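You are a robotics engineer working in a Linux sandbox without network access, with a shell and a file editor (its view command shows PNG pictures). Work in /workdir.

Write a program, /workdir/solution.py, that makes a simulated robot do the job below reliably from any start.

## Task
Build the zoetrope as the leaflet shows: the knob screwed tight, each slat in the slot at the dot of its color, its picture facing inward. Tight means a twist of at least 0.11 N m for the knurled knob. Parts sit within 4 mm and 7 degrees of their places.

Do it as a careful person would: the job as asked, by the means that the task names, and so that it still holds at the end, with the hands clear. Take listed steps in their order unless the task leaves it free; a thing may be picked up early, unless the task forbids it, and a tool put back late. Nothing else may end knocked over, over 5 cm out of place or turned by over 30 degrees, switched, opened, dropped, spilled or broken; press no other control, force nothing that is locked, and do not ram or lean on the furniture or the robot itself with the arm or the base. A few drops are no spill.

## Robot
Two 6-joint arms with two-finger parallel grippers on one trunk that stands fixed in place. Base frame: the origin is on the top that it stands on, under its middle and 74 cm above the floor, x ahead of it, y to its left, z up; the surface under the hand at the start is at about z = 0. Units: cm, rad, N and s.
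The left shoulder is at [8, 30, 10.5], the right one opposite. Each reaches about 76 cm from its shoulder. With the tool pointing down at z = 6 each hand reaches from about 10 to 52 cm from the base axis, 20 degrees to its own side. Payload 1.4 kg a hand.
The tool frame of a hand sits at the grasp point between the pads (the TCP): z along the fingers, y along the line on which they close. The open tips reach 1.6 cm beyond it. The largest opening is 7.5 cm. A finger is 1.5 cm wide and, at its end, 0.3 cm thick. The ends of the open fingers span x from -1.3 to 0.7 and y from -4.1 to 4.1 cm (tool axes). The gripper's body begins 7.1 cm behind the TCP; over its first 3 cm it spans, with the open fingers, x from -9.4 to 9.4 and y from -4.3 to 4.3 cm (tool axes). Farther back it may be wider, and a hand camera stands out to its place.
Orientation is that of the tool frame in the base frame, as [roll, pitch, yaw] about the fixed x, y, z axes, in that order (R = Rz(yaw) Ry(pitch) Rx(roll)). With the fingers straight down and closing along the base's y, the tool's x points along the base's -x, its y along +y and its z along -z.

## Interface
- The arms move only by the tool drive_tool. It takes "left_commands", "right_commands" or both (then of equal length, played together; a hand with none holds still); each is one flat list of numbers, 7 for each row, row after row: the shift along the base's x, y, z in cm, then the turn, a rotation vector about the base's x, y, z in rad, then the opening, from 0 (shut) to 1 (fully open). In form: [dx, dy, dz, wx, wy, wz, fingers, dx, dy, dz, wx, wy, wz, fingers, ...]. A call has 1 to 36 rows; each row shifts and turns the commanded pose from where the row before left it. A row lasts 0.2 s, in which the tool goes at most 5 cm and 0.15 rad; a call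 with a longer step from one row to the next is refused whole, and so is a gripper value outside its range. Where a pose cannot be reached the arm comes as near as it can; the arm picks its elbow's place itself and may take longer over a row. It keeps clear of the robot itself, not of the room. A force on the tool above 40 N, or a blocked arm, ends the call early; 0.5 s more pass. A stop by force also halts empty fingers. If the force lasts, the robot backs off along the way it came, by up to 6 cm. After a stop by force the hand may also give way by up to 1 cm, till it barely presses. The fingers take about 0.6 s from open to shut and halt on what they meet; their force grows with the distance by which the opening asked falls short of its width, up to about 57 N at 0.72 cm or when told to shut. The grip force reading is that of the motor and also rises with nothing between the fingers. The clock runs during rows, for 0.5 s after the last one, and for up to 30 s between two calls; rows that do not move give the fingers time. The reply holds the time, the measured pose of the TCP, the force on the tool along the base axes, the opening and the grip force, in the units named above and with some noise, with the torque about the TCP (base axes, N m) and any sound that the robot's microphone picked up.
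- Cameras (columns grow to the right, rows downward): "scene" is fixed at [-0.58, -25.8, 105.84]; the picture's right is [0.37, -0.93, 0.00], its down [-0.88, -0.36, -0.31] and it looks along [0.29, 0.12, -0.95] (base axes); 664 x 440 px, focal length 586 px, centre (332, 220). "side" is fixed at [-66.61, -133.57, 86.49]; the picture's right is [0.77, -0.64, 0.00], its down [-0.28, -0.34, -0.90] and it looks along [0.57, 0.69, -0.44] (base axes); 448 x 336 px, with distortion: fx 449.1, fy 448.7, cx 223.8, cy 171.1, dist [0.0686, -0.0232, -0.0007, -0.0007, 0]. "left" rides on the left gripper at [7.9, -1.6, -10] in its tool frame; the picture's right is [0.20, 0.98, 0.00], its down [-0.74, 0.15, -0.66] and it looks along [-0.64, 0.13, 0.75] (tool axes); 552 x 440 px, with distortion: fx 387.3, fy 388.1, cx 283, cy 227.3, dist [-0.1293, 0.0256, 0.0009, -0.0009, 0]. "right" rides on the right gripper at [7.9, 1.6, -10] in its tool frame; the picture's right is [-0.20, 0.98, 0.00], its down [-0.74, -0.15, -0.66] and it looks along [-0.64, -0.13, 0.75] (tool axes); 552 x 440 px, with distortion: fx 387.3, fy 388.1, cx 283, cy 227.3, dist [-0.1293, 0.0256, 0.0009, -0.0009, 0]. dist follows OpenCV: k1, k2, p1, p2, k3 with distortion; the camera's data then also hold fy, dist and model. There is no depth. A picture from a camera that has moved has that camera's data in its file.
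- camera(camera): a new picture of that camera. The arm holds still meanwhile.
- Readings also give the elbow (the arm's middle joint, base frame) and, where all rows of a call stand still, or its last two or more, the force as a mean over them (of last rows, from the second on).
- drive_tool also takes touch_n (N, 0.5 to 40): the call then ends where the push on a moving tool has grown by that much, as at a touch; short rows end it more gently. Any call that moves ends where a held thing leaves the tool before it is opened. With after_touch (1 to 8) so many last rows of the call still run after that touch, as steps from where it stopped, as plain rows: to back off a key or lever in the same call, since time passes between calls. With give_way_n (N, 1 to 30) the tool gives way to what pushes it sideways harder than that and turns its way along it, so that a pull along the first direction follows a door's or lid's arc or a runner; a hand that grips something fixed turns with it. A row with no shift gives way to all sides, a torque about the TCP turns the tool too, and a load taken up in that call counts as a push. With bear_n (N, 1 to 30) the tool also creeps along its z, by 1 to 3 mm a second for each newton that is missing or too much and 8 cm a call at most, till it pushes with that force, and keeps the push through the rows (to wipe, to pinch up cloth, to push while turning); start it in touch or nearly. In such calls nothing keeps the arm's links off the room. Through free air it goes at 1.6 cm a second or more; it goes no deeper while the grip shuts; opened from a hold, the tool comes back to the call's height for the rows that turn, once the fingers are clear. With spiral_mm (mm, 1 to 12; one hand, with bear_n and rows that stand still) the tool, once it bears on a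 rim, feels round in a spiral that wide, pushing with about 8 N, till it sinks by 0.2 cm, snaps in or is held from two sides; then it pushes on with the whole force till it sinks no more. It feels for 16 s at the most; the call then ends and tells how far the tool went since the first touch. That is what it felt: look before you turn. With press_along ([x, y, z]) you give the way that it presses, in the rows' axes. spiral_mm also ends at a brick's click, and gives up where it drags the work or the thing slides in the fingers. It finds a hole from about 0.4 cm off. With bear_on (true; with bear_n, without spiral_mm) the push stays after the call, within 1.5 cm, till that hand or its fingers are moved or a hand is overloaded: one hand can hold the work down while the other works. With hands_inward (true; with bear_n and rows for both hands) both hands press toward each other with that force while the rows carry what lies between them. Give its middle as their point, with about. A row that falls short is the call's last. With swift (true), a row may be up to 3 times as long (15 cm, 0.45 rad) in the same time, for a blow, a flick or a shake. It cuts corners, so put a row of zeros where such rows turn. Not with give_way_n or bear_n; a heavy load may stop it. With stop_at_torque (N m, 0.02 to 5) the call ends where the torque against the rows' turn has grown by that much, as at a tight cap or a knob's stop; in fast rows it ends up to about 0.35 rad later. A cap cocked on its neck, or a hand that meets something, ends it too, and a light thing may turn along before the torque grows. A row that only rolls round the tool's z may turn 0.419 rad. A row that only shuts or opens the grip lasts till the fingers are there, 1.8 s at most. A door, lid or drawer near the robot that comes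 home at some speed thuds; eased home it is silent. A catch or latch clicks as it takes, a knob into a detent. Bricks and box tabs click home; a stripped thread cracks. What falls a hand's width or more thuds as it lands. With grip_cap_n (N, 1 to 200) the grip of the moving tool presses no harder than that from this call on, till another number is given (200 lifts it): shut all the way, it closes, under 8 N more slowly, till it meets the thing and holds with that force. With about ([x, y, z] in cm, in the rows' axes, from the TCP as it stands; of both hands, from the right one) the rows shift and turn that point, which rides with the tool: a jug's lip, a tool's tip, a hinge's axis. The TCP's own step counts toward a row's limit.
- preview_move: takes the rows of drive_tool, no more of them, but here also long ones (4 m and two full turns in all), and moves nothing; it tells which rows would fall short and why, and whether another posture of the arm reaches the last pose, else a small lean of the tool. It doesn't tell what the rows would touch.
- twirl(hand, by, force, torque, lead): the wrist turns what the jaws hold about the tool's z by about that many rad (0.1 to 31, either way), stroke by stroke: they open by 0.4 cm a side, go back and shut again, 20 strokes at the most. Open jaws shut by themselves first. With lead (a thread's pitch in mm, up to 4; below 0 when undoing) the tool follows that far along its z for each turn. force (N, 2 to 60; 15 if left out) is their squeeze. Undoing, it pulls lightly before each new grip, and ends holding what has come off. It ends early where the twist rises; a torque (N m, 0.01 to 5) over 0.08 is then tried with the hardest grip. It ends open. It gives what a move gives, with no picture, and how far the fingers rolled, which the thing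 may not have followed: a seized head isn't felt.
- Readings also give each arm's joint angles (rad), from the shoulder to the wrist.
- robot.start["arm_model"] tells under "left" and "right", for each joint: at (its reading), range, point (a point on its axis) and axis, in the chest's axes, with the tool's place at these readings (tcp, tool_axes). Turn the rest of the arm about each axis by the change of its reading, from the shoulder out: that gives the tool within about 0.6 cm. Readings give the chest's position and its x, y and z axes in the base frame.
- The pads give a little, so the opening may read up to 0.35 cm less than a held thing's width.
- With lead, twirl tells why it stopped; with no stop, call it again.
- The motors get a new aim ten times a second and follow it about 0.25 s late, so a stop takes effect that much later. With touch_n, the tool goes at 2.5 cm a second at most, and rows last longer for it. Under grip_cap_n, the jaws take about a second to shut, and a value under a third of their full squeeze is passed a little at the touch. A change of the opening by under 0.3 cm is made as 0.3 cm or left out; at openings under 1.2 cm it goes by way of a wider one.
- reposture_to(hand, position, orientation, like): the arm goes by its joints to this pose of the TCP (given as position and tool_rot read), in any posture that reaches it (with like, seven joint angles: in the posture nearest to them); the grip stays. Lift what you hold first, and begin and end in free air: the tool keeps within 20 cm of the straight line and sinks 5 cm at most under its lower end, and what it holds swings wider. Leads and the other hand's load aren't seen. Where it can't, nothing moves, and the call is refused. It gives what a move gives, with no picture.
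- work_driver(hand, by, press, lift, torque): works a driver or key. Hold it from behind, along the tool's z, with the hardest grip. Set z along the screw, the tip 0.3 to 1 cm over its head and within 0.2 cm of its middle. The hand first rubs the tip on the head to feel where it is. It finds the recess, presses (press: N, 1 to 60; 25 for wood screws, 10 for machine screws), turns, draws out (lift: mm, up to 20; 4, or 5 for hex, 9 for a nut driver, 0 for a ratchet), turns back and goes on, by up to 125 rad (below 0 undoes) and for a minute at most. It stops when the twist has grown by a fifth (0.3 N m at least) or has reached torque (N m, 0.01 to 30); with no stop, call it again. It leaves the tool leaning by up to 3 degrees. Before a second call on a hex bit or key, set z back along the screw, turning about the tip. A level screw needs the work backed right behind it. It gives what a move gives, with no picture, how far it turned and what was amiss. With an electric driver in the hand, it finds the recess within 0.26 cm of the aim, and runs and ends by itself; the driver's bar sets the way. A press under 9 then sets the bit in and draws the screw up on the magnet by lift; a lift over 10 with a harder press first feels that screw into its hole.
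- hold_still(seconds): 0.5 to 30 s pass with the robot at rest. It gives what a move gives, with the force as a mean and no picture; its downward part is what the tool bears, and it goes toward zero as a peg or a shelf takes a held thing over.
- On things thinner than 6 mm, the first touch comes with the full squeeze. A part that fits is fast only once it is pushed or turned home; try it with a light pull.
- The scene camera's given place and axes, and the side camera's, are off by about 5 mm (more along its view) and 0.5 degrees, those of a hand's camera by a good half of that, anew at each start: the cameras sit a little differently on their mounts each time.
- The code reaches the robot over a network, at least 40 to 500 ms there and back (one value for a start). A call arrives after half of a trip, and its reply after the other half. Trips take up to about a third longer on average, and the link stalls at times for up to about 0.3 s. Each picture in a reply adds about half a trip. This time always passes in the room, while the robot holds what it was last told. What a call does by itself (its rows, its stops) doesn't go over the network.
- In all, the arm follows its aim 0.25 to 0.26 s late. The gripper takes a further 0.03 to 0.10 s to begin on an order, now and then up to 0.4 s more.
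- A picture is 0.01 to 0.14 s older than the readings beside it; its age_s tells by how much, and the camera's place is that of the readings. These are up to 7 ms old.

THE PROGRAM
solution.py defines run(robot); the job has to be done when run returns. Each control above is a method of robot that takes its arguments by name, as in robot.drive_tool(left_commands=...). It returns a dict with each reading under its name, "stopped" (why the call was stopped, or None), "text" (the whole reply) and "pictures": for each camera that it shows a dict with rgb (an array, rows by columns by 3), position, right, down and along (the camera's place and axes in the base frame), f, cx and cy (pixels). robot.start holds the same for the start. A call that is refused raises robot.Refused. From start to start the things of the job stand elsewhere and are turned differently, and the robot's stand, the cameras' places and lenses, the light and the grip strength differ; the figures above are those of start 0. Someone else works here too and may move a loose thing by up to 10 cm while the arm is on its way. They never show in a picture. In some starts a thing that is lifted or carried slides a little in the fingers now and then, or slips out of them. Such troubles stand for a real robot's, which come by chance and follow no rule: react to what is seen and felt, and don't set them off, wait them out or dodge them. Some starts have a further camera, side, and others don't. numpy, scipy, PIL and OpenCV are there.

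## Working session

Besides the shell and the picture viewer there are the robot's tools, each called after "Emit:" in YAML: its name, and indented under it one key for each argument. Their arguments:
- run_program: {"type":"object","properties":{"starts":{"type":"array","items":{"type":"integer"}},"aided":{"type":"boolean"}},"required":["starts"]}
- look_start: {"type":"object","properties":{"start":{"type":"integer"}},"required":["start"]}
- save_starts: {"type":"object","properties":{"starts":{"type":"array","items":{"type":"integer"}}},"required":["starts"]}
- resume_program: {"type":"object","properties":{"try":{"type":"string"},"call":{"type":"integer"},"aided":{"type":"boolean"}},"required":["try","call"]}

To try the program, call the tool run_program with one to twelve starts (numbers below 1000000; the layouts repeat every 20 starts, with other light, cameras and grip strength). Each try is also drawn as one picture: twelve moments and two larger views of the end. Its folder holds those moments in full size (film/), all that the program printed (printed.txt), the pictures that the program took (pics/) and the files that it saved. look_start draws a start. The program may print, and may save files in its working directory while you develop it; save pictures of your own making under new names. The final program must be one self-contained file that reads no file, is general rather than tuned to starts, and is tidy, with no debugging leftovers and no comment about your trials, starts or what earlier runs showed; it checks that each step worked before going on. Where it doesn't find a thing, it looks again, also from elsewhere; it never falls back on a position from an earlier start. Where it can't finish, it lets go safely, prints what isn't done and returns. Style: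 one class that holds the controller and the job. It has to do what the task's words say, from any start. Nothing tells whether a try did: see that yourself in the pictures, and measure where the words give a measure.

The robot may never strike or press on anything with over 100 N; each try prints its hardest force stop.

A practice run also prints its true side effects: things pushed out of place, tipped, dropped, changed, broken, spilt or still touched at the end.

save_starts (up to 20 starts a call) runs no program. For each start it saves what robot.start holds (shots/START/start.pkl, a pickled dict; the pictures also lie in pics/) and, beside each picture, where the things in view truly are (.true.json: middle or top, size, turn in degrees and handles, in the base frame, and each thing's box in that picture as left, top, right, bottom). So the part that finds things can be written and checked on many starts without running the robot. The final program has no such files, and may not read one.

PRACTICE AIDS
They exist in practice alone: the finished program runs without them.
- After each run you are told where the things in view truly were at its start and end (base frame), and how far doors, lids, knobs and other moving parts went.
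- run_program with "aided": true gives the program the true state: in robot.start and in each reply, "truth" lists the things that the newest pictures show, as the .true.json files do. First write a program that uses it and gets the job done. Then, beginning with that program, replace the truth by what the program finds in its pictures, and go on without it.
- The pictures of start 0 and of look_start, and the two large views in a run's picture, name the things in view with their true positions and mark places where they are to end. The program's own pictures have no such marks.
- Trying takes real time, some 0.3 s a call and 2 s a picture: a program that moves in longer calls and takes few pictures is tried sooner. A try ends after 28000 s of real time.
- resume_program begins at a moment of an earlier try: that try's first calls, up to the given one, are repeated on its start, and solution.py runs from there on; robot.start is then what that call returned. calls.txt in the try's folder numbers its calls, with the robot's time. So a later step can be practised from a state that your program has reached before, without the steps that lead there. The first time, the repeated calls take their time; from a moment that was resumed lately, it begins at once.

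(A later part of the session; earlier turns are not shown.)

```bash
cd /workdir && ls && ls runs | tail -15 && ls runs/024_start1004 runs/024_start1004/pics && cat runs/024_start1004/printed.txt && cat runs/024_start1004/calls.txt | cut -c1-200 | tail -80
```

```text
M.py
base.py
build.sh
data.py
draw.py
ed.py
fv.py
geo.py
kin.py
lg.sh
lib.py
model0.py
mont.py
pic.py
pics
runs
shots
solution.py
src
start0
t_br2.py
t_brass.py
t_coarse.py
t_col.py
t_col2.py
t_col3.py
t_dims.py
t_disc.py
t_ep.py
t_fing.py
t_fing2.py
t_foot.py
t_foot2.py
t_held.py
t_held2.py
t_hole.py
t_id.py
t_ins.py
t_ins2.py
t_lie.py
t_r3.py
t_reach.py
t_reach2.py
t_seat.py
t_stat.py
t_strip.py
t_tray.py
t_tray2.py
v
vis.py
x_a.py
x_move.py
x_reach.py
x_tip.py
x_truthsort.py
022_start445
022_start6
023_start403
023_start466
023_start487
024_start1000
024_start1001
024_start1002
024_start1003
024_start1004
024_start1005
024_start1006
024_start1007
024_start1008
024_start1009
runs/024_start1004:
calls.txt
film
film.png
pics
printed.txt
solution.py

runs/024_start1004/pics:
000_left.json
000_left.png
000_right.json
000_right.png
000_scene.json
000_scene.png
000_side.json
000_side.png
002_left.json
002_left.png
005_right.json
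005_right.png
006_left.json
006_left.png
007_scene.json
007_scene.png
010_left.json
010_left.png
012_left.json
012_left.png
014_left.json
014_left.png
017_left.json
017_left.png
018_left.json
018_left.png
021_right.json
021_right.png
022_scene.json
022_scene.png
024_right.json
024_right.png
027_right.json
027_right.png
029_right.json
029_right.png
032_right.json
032_right.png
034_right.json
034_right.png
044_right.json
044_right.png
045_right.json
045_right.png
046_scene.json
046_scene.png
049_right.json
049_right.png
051_right.json
051_right.png
054_right.json
054_right.png
055_right.json
055_right.png
056_scene.json
056_scene.png
058_right.json
058_right.png
061_right.json
061_right.png
063_right.json
063_right.png
065_right.json
065_right.png
069_right.json
069_right.png
075_right.json
075_right.png
078_right.json
078_right.png
080_right.json
080_right.png
082_right.json
082_right.png
085_right.json
085_right.png
086_right.json
086_right.png
087_scene.json
087_scene.png
089_right.json
089_right.png
092_right.json
092_right.png
094_right.json
094_right.png
098_right.json
098_right.png
100_right.json
100_right.png
103_right.json
103_right.png
105_right.json
105_right.png
107_right.json
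107_right.png
110_right.json
110_right.png
112_right.json
112_right.png
115_right.json
115_right.png
118_right.json
118_right.png
120_right.json
120_right.png
123_right.json
123_right.png
125_right.json
125_right.png
127_right.json
127_right.png
131_right.json
131_right.png
133_right.json
133_right.png
136_right.json
136_right.png
138_right.json
138_right.png
140_right.json
140_right.png
141_right.json
141_right.png
142_scene.json
142_scene.png
144_right.json
144_right.png
146_right.json
146_right.png
149_right.json
149_right.png
mounting the bearing: the bearing slipped out of the right hand
mounting the bearing: the bearing is not where it was
mounting the bearing: the bearing is not where it was
mounting the bearing: the bearing is not where it was
mounting the bearing: the bearing is not where it was
Not done: mounting the bearing, mounting the disc, mounting the knob, tightening the knob, turning the disc, mounting the orange slat, mounting the red slat, mounting the white slat, mounting the brown slat, mounting the pink slat, mounting the yellow slat, mounting the purple slat, mounting the blue slat, mounting the teal slat, mounting the green slat
49 76.3 s drive_tool
50 76.5 s camera
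51 78.5 s drive_tool
52 79.0 s camera
53 80.2 s drive_tool
54 80.4 s camera
55 82.2 s drive_tool
56 83.4 s drive_tool
57 83.7 s camera
58 86.1 s drive_tool
59 87.7 s drive_tool
60 89.2 s drive_tool
61 91.8 s drive_tool
62 92.0 s camera
63 96.6 s drive_tool
64 96.9 s camera
65 98.1 s drive_tool
66 98.3 s camera
67 99.7 s drive_tool
68 100.0 s camera
69 104.5 s drive_tool
70 104.8 s camera
71 105.5 s camera
72 106.0 s camera
73 108.8 s drive_tool
74 109.0 s camera
75 112.7 s drive_tool
76 113.0 s camera
77 115.0 s drive_tool
78 115.3 s camera
79 117.1 s drive_tool
80 119.6 s drive_tool
81 119.9 s camera
82 124.6 s drive_tool
83 124.8 s camera
84 126.0 s drive_tool
85 126.3 s camera
86 127.6 s drive_tool
87 127.9 s camera
88 129.2 s drive_tool
89 129.5 s camera
90 133.2 s drive_tool
91 133.5 s camera
92 135.6 s drive_tool
93 135.8 s camera
94 137.7 s drive_tool
95 140.1 s drive_tool
96 140.4 s camera
97 145.2 s drive_tool
98 145.5 s camera
99 146.7 s drive_tool
100 147.0 s camera
101 148.3 s drive_tool
102 148.6 s camera
103 152.4 s drive_tool
104 152.7 s camera
105 154.7 s drive_tool
106 155.0 s camera
107 156.8 s drive_tool
108 159.0 s drive_tool
109 159.3 s camera
110 163.9 s drive_tool
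111 164.2 s camera
112 165.3 s drive_tool
113 165.6 s camera
114 166.9 s drive_tool
115 167.2 s camera
116 170.9 s drive_tool
117 171.2 s camera
118 172.0 s camera
119 172.4 s camera
120 176.0 s drive_tool
121 176.3 s camera
122 179.9 s drive_tool
123 180.2 s camera
124 182.2 s drive_tool
125 182.5 s camera
126 184.3 s drive_tool
127 185.3 s drive_tool
128 188.4 s drive_tool
```

```bash
cd /workdir && cat src/a_core.py
```

```text
"""Builds the zoetrope: bearing, disc and knob with the right hand, then the slats with the left.

Lengths are in cm, angles in rad. A pose is a pair (point, rotation matrix) in the base frame.
Things are found by matching models of the kit's parts to the pictures: probes (pairs of points
with a known contrast) give a rough place, and the model's edges then give the exact one.
"""
from types import SimpleNamespace as Record

import cv2
import numpy as np
from scipy.optimize import linear_sum_assignment
from scipy.spatial import ConvexHull
from scipy.spatial.transform import Rotation

X, Y, Z = np.eye(3)
DEG = np.pi / 180
GREY = np.ones(3)
NONE = np.zeros(3)
BRASS = np.array([150.0, 120.0, 30.0])


# ---------------------------------------------------------------- geometry

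def rot(vector):
    return Rotation.from_rotvec(vector).as_matrix()


def rotvec(matrix):
    return Rotation.from_matrix(matrix).as_rotvec()


def unit(v):
    return v / (np.linalg.norm(v, axis=-1, keepdims=True) + 1e-12)


def wrap(angle):
    return (angle + np.pi) % (2 * np.pi) - np.pi


def bearing_of(v):
    return np.arctan2(v[1], v[0])


def at_height(point, z):
    return np.array([point[0], point[1], z])


def upright(point, yaw=0.0):
    return np.asarray(point, float), rot(yaw * Z)


def attitude(heading, lean=0.0):
    """Fingers down and leaning ahead by lean; the hand's camera looks along heading."""
    return rot(heading * Z) @ rot(-lean * Y) @ np.diag([-1.0, 1.0, -1.0])


def compose(a, b):
    return a[0] + a[1] @ b[0], a[1] @ b[1]


def invert(a):
    return -a[1].T @ a[0], a[1].T


def place(pose, points):
    return np.asarray(points) @ pose[1].T + pose[0]


def between(a, b, share):
    return a[0] + share * (b[0] - a[0]), rot(share * rotvec(b[1] @ a[1].T)) @ a[1]


def shifted(pose, shift):
    return pose[0] + shift, pose[1]


def spun(pose, angle):
    """The pose, turned about the vertical where it stands."""
    return pose[0], rot(angle * Z) @ pose[1]


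def apart(a, b):
    """The distance between two poses as seen from above."""
    return np.linalg.norm((a[0] - b[0])[:2])


def swing(a, b):
    """The smallest rotation that takes direction a to direction b."""
    axis = np.cross(a, b)
    return rot(unit(axis) * np.arctan2(np.linalg.norm(axis), a @ b))


def spokes(count):
    angles = (np.arange(count) + 0.5) * 2 * np.pi / count
    return np.c_[np.cos(angles), np.sin(angles), np.zeros(count)]


# ---------------------------------------------------------------- the arms' reach

def arm_geometry(description, chest):
    turning = np.linalg.norm(description["axis"], axis=1) > 0.5
    at, limits, points, axes = (np.array(description[key], float)[turning] for key in ("at", "range", "point", "axis"))
    tool = place(chest, description["tcp"]), chest[1] @ rot(rotvec(np.array(description["tool_axes"], float).T))
    return Record(at=at, limits=limits, points=place(chest, points), axes=unit(axes) @ chest[1].T, tool=tool)


def joint_angles(arm, pose):
    """The angles that give this pose, limits aside; None if the arm is too short for it."""
    angles = arm.at.copy()
    angles[0] += arm.axes[0, 2] * bearing_of(pose[0] - arm.points[0])
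    for _ in range(40):
        link, axes, points = upright(NONE), [], []
        for axis, point, turn in zip(arm.axes, arm.points, rot(arm.axes * (angles - arm.at)[:, None])):
            axes.append(link[1] @ axis)
            points.append(place(link, point))
            link = compose(link, (point - turn @ point, turn))
        tool = compose(link, arm.tool)
        error = np.r_[pose[0] - tool[0], 20 * rotvec(pose[1] @ tool[1].T)]
        if np.linalg.norm(error) < 0.02:
            return angles
        slopes = np.c_[np.cross(axes, tool[0] - np.array(points)), 20 * np.array(axes)]
        step = np.linalg.solve(slopes @ slopes.T + 0.5 * np.eye(6), slopes @ error)
        angles += step * min(1, 0.4 / np.abs(step).max())
        angles[2] = max(angles[2], 0.14)
    return None


def eased(arm, pose):
    """The pose, with the tool tipped away from the shoulder and rolled back as far as it takes to reach it."""
    axis = unit(np.cross(pose[0] - arm.points[0], Z))
    for tip in np.arange(0, 50, 2) * DEG:
        turn = rot(tip * axis) @ pose[1]
        angles = joint_angles(arm, (pose[0], turn))
        if angles is not None:
            excess = angles - np.clip(angles, arm.limits[:, 0] + 0.035, arm.limits[:, 1] - 0.035)
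            if not excess[:5].any():
                return pose[0], turn @ rot(-excess[5] * Z)
    return pose


def strain(arm, pose):
    """By what angle the tool has to be eased at this pose; infinite where that doesn't help."""
    point, turn = eased(arm, pose)
    return np.inf if joint_angles(arm, (point, turn)) is None else np.linalg.norm(rotvec(turn @ pose[1].T))


# ---------------------------------------------------------------- models
# An edge sample is five vectors: point, tangent, outward direction, the step in colour when
# going outward (zero: any), and a direction from which it has to be seen (zero: any).
# A probe is two points and the contrast from the first to the second. A solid is a set of planes.
# A profile is a turned shape, whose edges depend on the view: its corners, step in colour and pose.

def samples(*fields):
    return np.stack(np.broadcast_arrays(*[np.atleast_2d(f).astype(float) for f in fields]), 1)


def line(a, b, outward, step=NONE, facing=NONE, count=5):
    shares = np.linspace(0, 1, count + 2)[1:-1, None]
    return samples(a + shares * (b - a), unit(b - a), outward, unit(step), facing)


def circle(centre, radius, count, step=NONE, facing=(0, 0)):
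    out = spokes(count)
    return samples(centre + radius * out, np.cross(Z, out), out, unit(step), facing[0] * out + facing[1] * Z)


def hull(points):
    return np.unique(ConvexHull(points).equations.round(6), axis=0)


def block(half_x, half_y, z0, z1):
    return hull([[x, y, z] for x in (-half_x, half_x) for y in (-half_y, half_y) for z in (z0, z1)])


def post(radius, z0, z1):
    return hull(np.vstack([radius * spokes(12) + z * Z for z in (z0, z1)]))


def model(edges=(), solids=(), probes=(), profiles=()):
    return Record(edges=np.concatenate([np.zeros((0, 5, 3)), *edges]), solids=list(solids),
                  probes=np.concatenate([np.zeros((0, 3, 3)), *probes]), profiles=list(profiles))


def moved(part, pose):
    edges, probes = part.edges.copy(), part.probes.copy()
    edges[:, [0, 1, 2, 4]] = edges[:, [0, 1, 2, 4]] @ pose[1].T
    edges[:, 0] += pose[0]
    probes[:, :2] = place(pose, probes[:, :2])
    normals = [s[:, :3] @ pose[1].T for s in part.solids]
    return model([edges], [np.c_[n, s[:, 3] - n @ pose[0]] for n, s in zip(normals, part.solids)], [probes],
                 [(corners, step, compose(pose, frame)) for corners, step, frame in part.profiles])


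def joined(*parts):
    return model([p.edges for p in parts], [s for p in parts for s in p.solids],
                 [p.probes for p in parts], [s for p in parts for s in p.profiles])


def turned(corners, step):
    """A convex turned shape, given by its (radius, height) corners."""
    return np.asarray(corners, float), step, upright(NONE)


def outline(profile, step, frame, eye):
    """Edge samples along the silhouette of a turned shape."""
    eye = place(invert(frame), eye)
    along = np.diff(profile, axis=0)
    normals = np.vstack([[0, -1], unit(np.c_[along[:, 1], -along[:, 0]]), [0, 1]])
    found = []
    for (radius, z), below, above in zip(profile, normals, normals[1:]):
        ring = circle(z * Z, radius, int(16 + 14 * radius), step)
        sight = eye - ring[:, 0]
        sides = [((n[0] * ring[:, 2] + n[1] * Z) * sight).sum(1) for n in (below, above)]
        ring[:, 2] = unit((below + above)[0] * ring[:, 2] + (below + above)[1] * Z)
        found.append(ring[sides[0] * sides[1] < 0])
    for a, b, n in zip(profile, profile[1:], normals[1:]):
        reach = n[0] * np.hypot(*eye[:2])
        offset = n[0] * a[0] + n[1] * (a[1] - eye[2])
        if abs(offset) < reach:
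            for side in (1, -1):
                out = rot((bearing_of(eye) + side * np.arccos(offset / reach)) * Z) @ X
                found.append(line(a[0] * out + a[1] * Z, b[0] * out + b[1] * Z, n[0] * out + n[1] * Z, step,
                                  count=1 + int(3 * np.linalg.norm(b - a))))
    return moved(model(found), frame).edges


def hidden(eye, points, solids):
    """Which points lie behind one of the solids."""
    sight = points - eye
    near = 1 - 0.3 / np.linalg.norm(sight, axis=1)
    result = np.zeros(len(points), bool)
    for planes in solids:
        rate = sight @ planes[:, :3].T
        cut = -(planes[:, :3] @ eye + planes[:, 3] + 0.03) / np.where(np.abs(rate) < 1e-9, 1e-9, rate)
        enter = np.where(rate < 0, cut, 0).max(1)
        result |= (enter < np.where(rate < 0, np.inf, cut).min(1)) & (enter < near)
    return result


# ---------------------------------------------------------------- pictures

def tone(rgb):
    return np.log(np.asarray(rgb, np.float32) + 12)


def contrast(first, second):
    return tone(second) - tone(first)


def hue_step(colour):
    """The step from a colour to any grey, brightness aside."""
    return tone(colour).mean() - tone(colour)


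def make_view(picture):
    u, _, v = np.linalg.svd(np.array([picture["right"], picture["down"], picture["along"]], float).T)
    rgb = np.asarray(picture["rgb"], np.float32)
    return Record(rgb=rgb, tone=tone(cv2.GaussianBlur(rgb, (0, 0), 0.8)), free=np.ones(rgb.shape[:2], np.float32),
                  eye=np.array(picture["position"], float), axes=u @ v, pivot=None, solids=[],
                  focal=np.array([picture["f"], picture.get("fy", picture["f"])], float),
                  centre=np.array([picture["cx"], picture["cy"]], float),
                  dist=np.array(picture.get("dist", np.zeros(5)), float))


def mask_solids(view):
    """Marks the pixels that the view's own solids take up."""
    rows, columns = view.free.shape
    grid = np.stack(np.meshgrid(np.arange(1.5, columns, 4), np.arange(1.5, rows, 4)), -1)
    lens = np.c_[np.vstack([np.diag(view.focal), [0, 0]]), [*view.centre, 1]]
    rays = cv2.undistortPoints(grid.reshape(-1, 1, 2), lens, view.dist).reshape(-1, 2)
    covered = hidden(view.eye, view.eye + 30 * np.c_[rays, np.ones(len(rays))] @ view.axes.T, view.solids)
    covered = cv2.dilate(covered.reshape(grid.shape[:2]).astype(np.float32), np.ones((3, 3)))
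    view.free = 1 - cv2.resize(covered, (columns, rows))


def project(view, points):
    q = (points - view.eye) @ view.axes
    depth = np.maximum(q[..., 2], 0.5)
    x, y = q[..., 0] / depth, q[..., 1] / depth
    k1, k2, p1, p2, k3 = view.dist
    r2 = np.minimum(x * x + y * y, 2.0)
    gain = 1 + r2 * (k1 + r2 * (k2 + r2 * k3))
    return np.stack([x * gain + 2 * p1 * x * y + p2 * (r2 + 2 * x * x),
                     y * gain + 2 * p2 * x * y + p1 * (r2 + 2 * y * y)], -1) * view.focal + view.centre


def pixels(image, spots):
    grid = np.asarray(spots, np.float32).reshape(-1, spots.shape[-2], 2)
    values = cv2.remap(image, grid, None, cv2.INTER_LINEAR, borderMode=cv2.BORDER_REPLICATE)
    return values.reshape(spots.shape[:-1] + image.shape[2:])


def in_picture(view, spots, margin=2):
    size = np.array(view.free.shape[::-1]) - 1
    return np.all((spots >= margin) & (spots <= size - margin), axis=-1)


def likeness(seen, expected):
    """From 0 to 1: how well a contrast matches the expected one, by hue more than by brightness."""
    seen, expected = (c - 0.55 * c.mean(-1, keepdims=True) for c in (seen, expected))
    strength = np.linalg.norm(seen, axis=-1) / np.linalg.norm(expected, axis=-1)
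    agreement = (unit(seen) * unit(expected)).sum(-1)
    return np.clip(2.5 * strength - 0.4, 0, 1) * np.clip((agreement - 0.7) / 0.25, 0, 1)


def probe_scores(view, probes, shifts):
    """The share of the probes in sight that match, for each shift."""
    if not len(probes):
        return np.zeros(len(shifts))
    first, second = (project(view, probes[:, k] + shifts[:, None]) for k in (0, 1))
    in_sight = (in_picture(view, first) & in_picture(view, second)) * pixels(view.free, first) * pixels(view.free, second)
    match = likeness(pixels(view.tone, second) - pixels(view.tone, first), probes[:, 2])
    return (match * in_sight).sum(1) / (in_sight.sum(1) + 1 + 0.1 * len(probes))


def probes_in_sight(view, part, pose):
    local = place(invert(pose), view.eye)
    behind = hidden(local, part.probes[:, 0], part.solids) | hidden(local, part.probes[:, 1], part.solids)
    return moved(model(probes=[part.probes[~behind]]), pose).probes


def search(view, part, pose, reach, step, turns=(0.0,)):
    """The place near pose where the part's probes match best: (score, pose)."""
    ticks = [np.arange(-int(r / step), int(r / step) + 1) * step for r in np.broadcast_to(reach, 2)]
    shifts = np.stack(np.meshgrid(*ticks, 0.0), -1).reshape(-1, 3)
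    found = []
    for turn in turns:
        scores = probe_scores(view, probes_in_sight(view, part, spun(pose, turn)), shifts)
        smooth = cv2.GaussianBlur(scores.reshape(len(ticks[1]), -1), (3, 3), 0.5).ravel()
        found.append((smooth.max(), shifted(spun(pose, turn), shifts[smooth.argmax()])))
    return max(found, key=lambda result: result[0])


def edge_offsets(view, spots, normals, steps, reach):
    """How far along each normal the nearest matching edge lies, in pixels, and its strength.

    From afar only the expected step in colour counts; close by, any step that doesn't contradict it.
    """
    ticks = np.arange(-reach - 1.5, reach + 1.51, 0.5)
    strips = pixels(view.rgb, spots[:, None] + normals[:, None] * ticks[:, None])
    slope, tone_slope = ((s[:, 4:] - s[:, :-4] + s[:, 3:-1] - s[:, 1:-3]) / 1.5 for s in (strips, tone(strips)))
    ticks = ticks[3:-3]
    response = 100 * np.einsum("nsc,nc->ns", tone_slope, steps)
    if reach <= 4:
        response = np.linalg.norm(slope, axis=2) * (cv2.blur(response, (3, 1)) >= 0)
    before, here, after = response[:, :-2], response[:, 1:-1], response[:, 2:]
    peaks = (here >= before) & (here > after) & (here > 6)
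    merit = np.where(peaks, np.sqrt(np.abs(here)) * np.exp(-0.5 * (ticks / reach) ** 2), 0)
    pick = np.arange(len(spots)), merit.argmax(1)
    fraction = 0.25 * (before - after)[pick] / np.minimum((before - 2 * here + after)[pick], -1e-6)
    found = peaks[pick]
    return np.where(found, ticks[pick[1]] + fraction, 0), np.where(found, here[pick], 0)


def edges_in_sight(view, part, pose):
    """The part's visible edge samples, with their places and outward normals in the picture."""
    eye = place(invert(pose), view.eye)
    edges = np.concatenate([part.edges, *[outline(*shape, eye) for shape in part.profiles]])
    edges = edges[((eye - edges[:, 0]) * edges[:, 4]).sum(1) >= 0]
    edges = edges[~hidden(eye, edges[:, 0], part.solids) & ~hidden(view.eye, place(pose, edges[:, 0]), view.solids)]
    spots = project(view, place(pose, edges[:, 0]))
    tangents, outward = (project(view, place(pose, edges[:, 0] + 0.02 * edges[:, k])) - spots for k in (1, 2))
    normals = unit(tangents[:, ::-1] * [1, -1])
    normals *= np.sign((normals * outward).sum(1))[:, None]
    keep = in_picture(view, spots, 3)
    return edges[keep], spots[keep], normals[keep]


def fit(view, part, prior, spread, reaches, start=None, pivot=None):
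    """Moves the part from its prior pose till its edges lie on those in the picture.

    spread is how far the prior may be off: three shifts, then three turns, along the part's own
    axes. The part spins about its origin, but it tilts about pivot if one is given.
    """
    centre = NONE if pivot is None else place(invert(prior), pivot)

    def posed(x):
        tilt = rot([x[3], x[4], 0])
        return compose(prior, (centre + tilt @ (x[:3] - centre), tilt @ rot(x[5] * Z)))

    x = np.zeros(6)
    if start is not None:
        shift, turn = compose(invert(prior), start)
        tilt = swing(Z, turn[:, 2])
        x = np.r_[centre + tilt.T @ (shift - centre), rotvec(tilt)[:2], bearing_of((tilt.T @ turn)[:, 0])]
    stiffness = information = np.diag(1 / np.asarray(spread, float) ** 2)
    good = weights = np.zeros(1)
    for reach in reaches:
        edges, spots, normals = edges_in_sight(view, part, posed(x))
        if len(edges) < 4:
            good = weights = np.zeros(1)
            break
        offsets, strengths = edge_offsets(view, spots, normals, edges[:, 3], reach)
        slopes = np.stack([((project(view, place(posed(x + 1e-4 * e), edges[:, 0])) - spots) * normals).sum(1) / 1e-4
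                           for e in np.eye(6)], 1)
        change = np.zeros(6)
        for scale in np.geomspace(0.6 * reach + 1, max(0.7, 0.2 * reach), 6):
            weights = np.minimum(strengths / 25, 1) / (1 + ((offsets - slopes @ change) / scale) ** 2) ** 2
            information = slopes.T @ (slopes * weights[:, None]) + stiffness
            change = np.linalg.solve(information, slopes.T @ (weights * offsets) - stiffness @ x)
        x = x + change
        good = (np.abs(offsets - slopes @ change) < 1.2) & (strengths > 0)
    return Record(pose=posed(x), share=good.mean(), count=int(good.sum()),
                  merit=weights.sum() - 0.5 * x @ stiffness @ x, doubt=np.sqrt(np.diag(np.linalg.inv(information))))


def best(results):
    return max(results, key=lambda result: result.merit)


def repainted(view, rgb):
    return Record(**{**vars(view), "rgb": rgb.astype(np.float32), "tone": tone(rgb)})


def without_glare(view):
    """The view with brass in its own colour also where a lamp's reflection washes it out."""
    glare = (view.rgb[..., :2].min(2) > 243) & (view.rgb[..., 2] < 205)
    return repainted(view, cv2.GaussianBlur(np.where(glare[..., None], BRASS, view.rgb), (0, 0), 0.8))


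def brass_only(view):
    """The view with everything brass-coloured painted in one flat colour, and the rest in grey."""
    hue = without_glare(view).tone - np.median(view.tone[view.free > 0][::7], axis=0)
    yellow = (hue[..., 0] + hue[..., 1]) / 2 - hue[..., 2]
    orange = np.abs(hue[..., 0] - hue[..., 1] - 0.15 * yellow) - 0.2 * yellow
    share = (np.clip((yellow - 0.2) / 0.25, 0, 1) * np.clip(2 - orange / 0.1, 0, 1))[..., None]
    return repainted(view, share * BRASS + (1 - share) * 120)
```

```bash
cd /workdir && cat src/b_kit.py
```

```text
# ---------------------------------------------------------------- the kit

COLOURS = {"red": (155, 52, 50), "orange": (180, 97, 40), "yellow": (150, 126, 40), "green": (55, 112, 52),
           "teal": (42, 120, 120), "blue": (48, 73, 140), "purple": (96, 64, 124), "pink": (155, 96, 116),
           "brown": (88, 60, 46), "white": (180, 182, 188)}
SLOT_ANGLE = {colour: -36 * DEG * k for k, colour in enumerate(COLOURS)}
LEAFLET_ORDER = ("orange", "red", "white", "brown", "pink", "yellow", "purple", "blue", "teal", "green")
DARK, TRAY_GREY = 55 * GREY, 130 * GREY

TRAY_FLOOR = 0.4
COLLAR_TOP, SPINDLE_TIP = 3.5, 9.2
BEARING_HEIGHT, PLATE_THICKNESS, HUB_TOP = 1.42, 0.57, 2.4
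MOUNTED_PLATE = COLLAR_TOP + BEARING_HEIGHT + PLATE_THICKNESS
BRASS_RADIUS, BRASS_MIDDLE = 1.3, 0.72
KNOB_SEAT, THREAD_START = 8.0, 8.65
SLOT_RADIUS, SOCKET_HEIGHT = 6.853, 1.27
SLAT_LENGTH, SLAT_HALF_WIDTH, SLAT_HALF_THICKNESS, TONGUE_HALF_WIDTH = 10.0, 1.9, 0.2, 1.25
TRAY_SOCKETS = [np.array([6.6 * (row - 1.5), 7.0 * (column - 1), 0.0]) for row, column in
                ((0, 0), (0, 1), (0, 2), (1, 0), (1, 1), (1, 2), (2, 1), (2, 2), (3, 0), (3, 2))]
TRAY_HALF_WIDTH = 12.5


def probe_ring(inner, outer, count, step):
    """Probes from one circle to another, each given as (radius, height)."""
    return samples(inner[0] * spokes(count) + inner[1] * Z, outer[0] * spokes(count) + outer[1] * Z, step)


def finger_model(opening):
    corners = np.array([[0.89, 2.34, -5.52], [0.78, 0.69, -1.3], [0.71, 0.23, 1.58],
                        [0.56, 0, 1.56], [-0.6, 0, 1.54], [-4.25, 0, -3.52]])
    root = [[0.9, 0, -1.3], [2, 0, -6], [2, 2.6, -7.5], [-4.5, 0, -7.5], [-4.5, 2.6, -7.5]]
    edges, solids, probes = [], [moved(model(solids=[block(3.2, 5.0, -9, -6.6)]), upright(-1.2 * X)).solids[0]], []
    for side in (1, -1):
        a, b, c, d, e, f = corners * [1, side, 1] + side * opening / 2 * Y
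        solids += [hull([b, c, d, e, f]), hull([a, b, f, *(root * np.array([1, side, 1]) + side * opening / 2 * Y)])]
        own = [line(0.7 * a + 0.3 * b, b, side * Y, GREY, count=10), line(b, c, side * Y, GREY, count=10),
               line(c, d, Z, GREY, count=2), line(d, e, -side * Y, GREY, count=4),
               line(e, 0.3 * e + 0.7 * f, -side * Y, GREY, count=12)]
        edges += own
        probes += [samples(s[:, 0] - gap * s[:, 2], s[:, 0] + gap * s[:, 2], contrast(DARK, TRAY_GREY))
                   for s in own for gap in (0.08, 0.2)]
    return model(edges, solids, probes)


def foot_model():
    body = [(6, 0), (6, 1.1), (1.4, 2.8)]
    return model([circle(COLLAR_TOP * Z, 1.4, 30), circle(2.8 * Z, 1.4, 30, facing=(1, 0))],
                 [post(1.4, 2, COLLAR_TOP), post(0.42, 3, 8), post(0.32, 8, SPINDLE_TIP)],
                 [probe_ring(inner, (7.2, 0.6), 16, contrast(DARK, TRAY_GREY)) for inner in ((5.0, 1.3), (2.8, 2.2))],
                 [turned(body, GREY), turned([(0.405, 3.8), (0.405, 7.92)], NONE),
                  turned([(0.3, 8.2), (0.3, 9.08), (0.23, SPINDLE_TIP)], NONE)])


def brass_model(edges, profile):
    height = profile[-1][1]
    probes = [probe_ring((0.75, height * share), (2.2, 0.7), 8, hue_step(BRASS)) for share in (0.4, 0.8)]
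    return model(edges, [], probes, [turned(profile, hue_step(BRASS))])


def bearing_model():
    top = 1.47
    return brass_model([circle(top * Z, 0.525, 24, facing=(0, 1))], [(1.23, 0), (1.285, 0.055), (1.285, top - 0.055), (1.23, top)])


def shows_hole(view, top):
    """Whether there is a hole at the top of a brass part, as in the bearing or in a knob that stands on its head."""
    middle, ring = (np.median(pixels(view.tone, project(view, top + radius * spokes(12))).mean(1)) for radius in (0.2, 0.9))
    return middle < ring - 0.16


def knob_model():
    dome = [(1.31 * np.cos(a), 1.33 + 0.7 * np.sin(a)) for a in np.array([0, 25, 45, 65, 80]) * DEG]
    return brass_model([circle(1.33 * Z, 1.3, 30, facing=(1, 0))], [(1.31, 0), *dome])


def tipped_model(part, hole, tilt):
    """A brass part that rests on its side or its head, tipped toward x; the origin is under its middle."""
    underside = model([circle(NONE, radius, count, facing=(0, -1)) for radius, count in ((hole, 12), (1.27, 24))])
    return moved(joined(part, underside), compose((BRASS_RADIUS * Z, rot(tilt * Y)), upright(-BRASS_MIDDLE * Z)))


def standing_slat(sway=0.7):
    """The room that a slat takes up in its socket, where its top may sway so far."""
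    return model(solids=[hull([[x * (SLAT_HALF_THICKNESS + off), y * SLAT_HALF_WIDTH, z] for x in (1, -1) for y in (1, -1)
                               for off, z in ((0.0, SOCKET_HEIGHT), (sway, SLAT_LENGTH))])])


def slat_model(colour):
    """Origin under the tongue; the picture faces -x."""
    t, w, tongue, shoulder = SLAT_HALF_THICKNESS, SLAT_HALF_WIDTH, TONGUE_HALF_WIDTH, SOCKET_HEIGHT + 0.05
    edges = []
    for s in (1, -1):
        for u in (1, -1):
            edges += [line(np.array([s * t, u * w, shoulder]), np.array([s * t, u * w, SLAT_LENGTH]), s * X + u * Y, count=20),
                      line(np.array([s * t, u * tongue, 0]), np.array([s * t, u * tongue, shoulder]), s * X + u * Y, count=4)]
        edges += [line(np.array([-t, s * y, z]), np.array([t, s * y, z]), s * Y + up * Z, step, s * Y, 10)
                  for y, z, up, step in ((w, SLAT_LENGTH, 1, NONE), (tongue, 0, -1, hue_step(COLOURS[colour]) - 0.02))]
    return model(edges, [block(t, w, shoulder, SLAT_LENGTH), block(t, tongue, 0, shoulder)])


def slat_slide(view, pose):
    """How far a held slat has slid down from this pose: its narrow face begins at the sharpest rise in brightness."""
    slides = np.arange(-0.6, 1.8, 0.025)
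    points = place(pose, [[[x, SLAT_HALF_WIDTH, SLAT_LENGTH - slide] for x in (-0.1, 0, 0.1)] for slide in slides])
    seen = np.cumsum(hidden(view.eye, points[:, 1], view.solids) & (slides > 0)) == 0
    if slides[seen].max() < 0.3:
        return 0.0
    brightness = pixels(view.rgb, project(view, points[seen])).sum((1, 2))
    return slides[2 + np.argmax(brightness[4:] - brightness[:-4])]


def colour_match(view, pose, grey, neighbours):
    """For each way that the slat at this pose may lean, how well each colour fits it."""
    t, w = SLAT_HALF_THICKNESS, SLAT_HALF_WIDTH
    paint = np.concatenate([samples([[0, y, SLAT_LENGTH] for y in np.linspace(-1.5, 1.5, 5)], Z),
                            *[samples([[0, s * w, z] for z in np.linspace(2, 9.6, 9)], s * Y) for s in (1, -1)],
                            *[samples([[s * t, y, z] for y in (-1.3, 1.3) for z in (7.9, 8.6, 9.3)], s * X) for s in (1, -1)]])
    expected = contrast(TRAY_GREY, list(COLOURS.values()))
    scores = []
    for lean in np.linspace(-7, 7, 29) * DEG:
        leaning = compose(pose, (NONE, rot(lean * Y)))
        points = place(leaning, paint[:, 0])
        spots = project(view, points)
        seen = (unit(view.eye - points) * (paint[:, 1] @ leaning[1].T)).sum(1) > 0.2
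        seen &= in_picture(view, spots) & ~hidden(view.eye, points, view.solids + neighbours)
        error = (pixels(view.tone, spots) - grey)[seen, None] - expected
        error -= 0.7 * error.mean(2, keepdims=True)
        scores.append(np.exp(-(error ** 2).sum(2) / 0.08).sum(0) / (seen.sum() + 3))
    return np.array(scores)


def tray_model(filled):
    """The slats' tray, known by its dark sockets; filled lists those that hold a slat."""
    w, l, h = 0.61, 1.7, SOCKET_HEIGHT
    edges = []
    for s in (1, -1):
        for z, up in ((h, 1), (0, -1)):
            edges += [line(np.array([s * w, -l, z]), np.array([s * w, l, z]), s * X + up * Z, GREY, -up * s * X),
                      line(np.array([-w, s * l, z]), np.array([w, s * l, z]), s * Y + up * Z, GREY, -up * s * Y, 3)]
        edges += [line(np.array([s * w, u * l, 0]), np.array([s * w, u * l, h]), s * X + u * Y, GREY, count=2)
                  for u in (1, -1)]
    step = contrast(45 * GREY, TRAY_GREY)
    probes = [samples([s * 0.4, u, 1.1], [s * 2.0, u, 0], step) for s in (1, -1) for u in (1, -1)]
    probes += [samples([0, u * 1.5, 1.0], [0, u * 3.1, 0], step) for u in (1, -1)]
    socket = model(edges, [block(w, l, 0, h)], probes)
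    return joined(*[moved(joined(socket, standing_slat()) if k in filled else socket, upright(spot))
                    for k, spot in enumerate(TRAY_SOCKETS)])


def slot_pose(colour):
    """Where the slat of this colour stands on the disc."""
    turn = rot(SLOT_ANGLE[colour] * Z)
    return SLOT_RADIUS * turn[:, 0], turn


def disc_outline():
    """The disc as a dark round thing, however it is turned."""
    return model(probes=[probe_ring(inner, (9.2, 0.4), 20, contrast(DARK, TRAY_GREY)) for inner in ((7.0, 0.5), (3.2, 0))])


def sector_model(colour, filled):
    """A slot of the disc with its dot, and its slat if it is filled."""
    w, l, h, t = 0.578, 1.667, SOCKET_HEIGHT, SLAT_HALF_THICKNESS + 0.02
    dot = (4.938 - SLOT_RADIUS) * X
    step = contrast(COLOURS[colour], DARK)
    edges, probes = [circle(dot, 0.752, 20, step)], [samples(dot, dot + 1.3 * np.array([Y, -Y, -X]), step)]
    for s in (1, -1):
        edges.append(line(np.array([-w, s * l, h]), np.array([w, s * l, h]), s * Y, count=3))
        if filled:
            edges.append(line(np.array([s * t, -l, h]), np.array([s * t, l, h]), -Z, step, s * X, 7))
            edges += [line(np.array([u * t, s * SLAT_HALF_WIDTH, h]), np.array([u * t, s * SLAT_HALF_WIDTH, 4]), s * Y,
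                           facing=u * X, count=3) for u in (1, -1)]
            probes += [samples([s * t, y, h + 0.45], [s * w, y, 0.7], step) for y in (-0.8, 0.8)]
        else:
            edges.append(line(np.array([s * w, -l, h]), np.array([s * w, l, h]), s * X, count=7))
    return model(edges, [block(w, l, 0, h)] + standing_slat(0.3).solids * filled, probes)


def disc_model(filled=(), with_knob=False):
    """Origin on the plate's top; x points to the red dot."""
    solids = [post(1.7, 0, HUB_TOP), post(8.1, -PLATE_THICKNESS, -0.05)] + [post(1.4, HUB_TOP, HUB_TOP + 2.2)] * with_knob
    body = model([circle(HUB_TOP * Z, 1.67, 30)], solids, profiles=[turned([(8, -PLATE_THICKNESS), (8, 0)], GREY)])
    return joined(body, *[moved(sector_model(colour, colour in filled), slot_pose(colour)) for colour in COLOURS])


def turn_by_dots(view, part, pose):
    """The disc's slots are all alike: the further turn, by whole slots, that its colours clearly ask for."""
    turns = [rot(angle * Z) for angle in SLOT_ANGLE.values()]
    scores = [probe_scores(view, probes_in_sight(view, part, (pose[0], pose[1] @ turn)), NONE[None])[0] for turn in turns]
    return turns[np.argmax(scores) if max(scores) > max(0.58, scores[0] + 0.2) else 0]
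```

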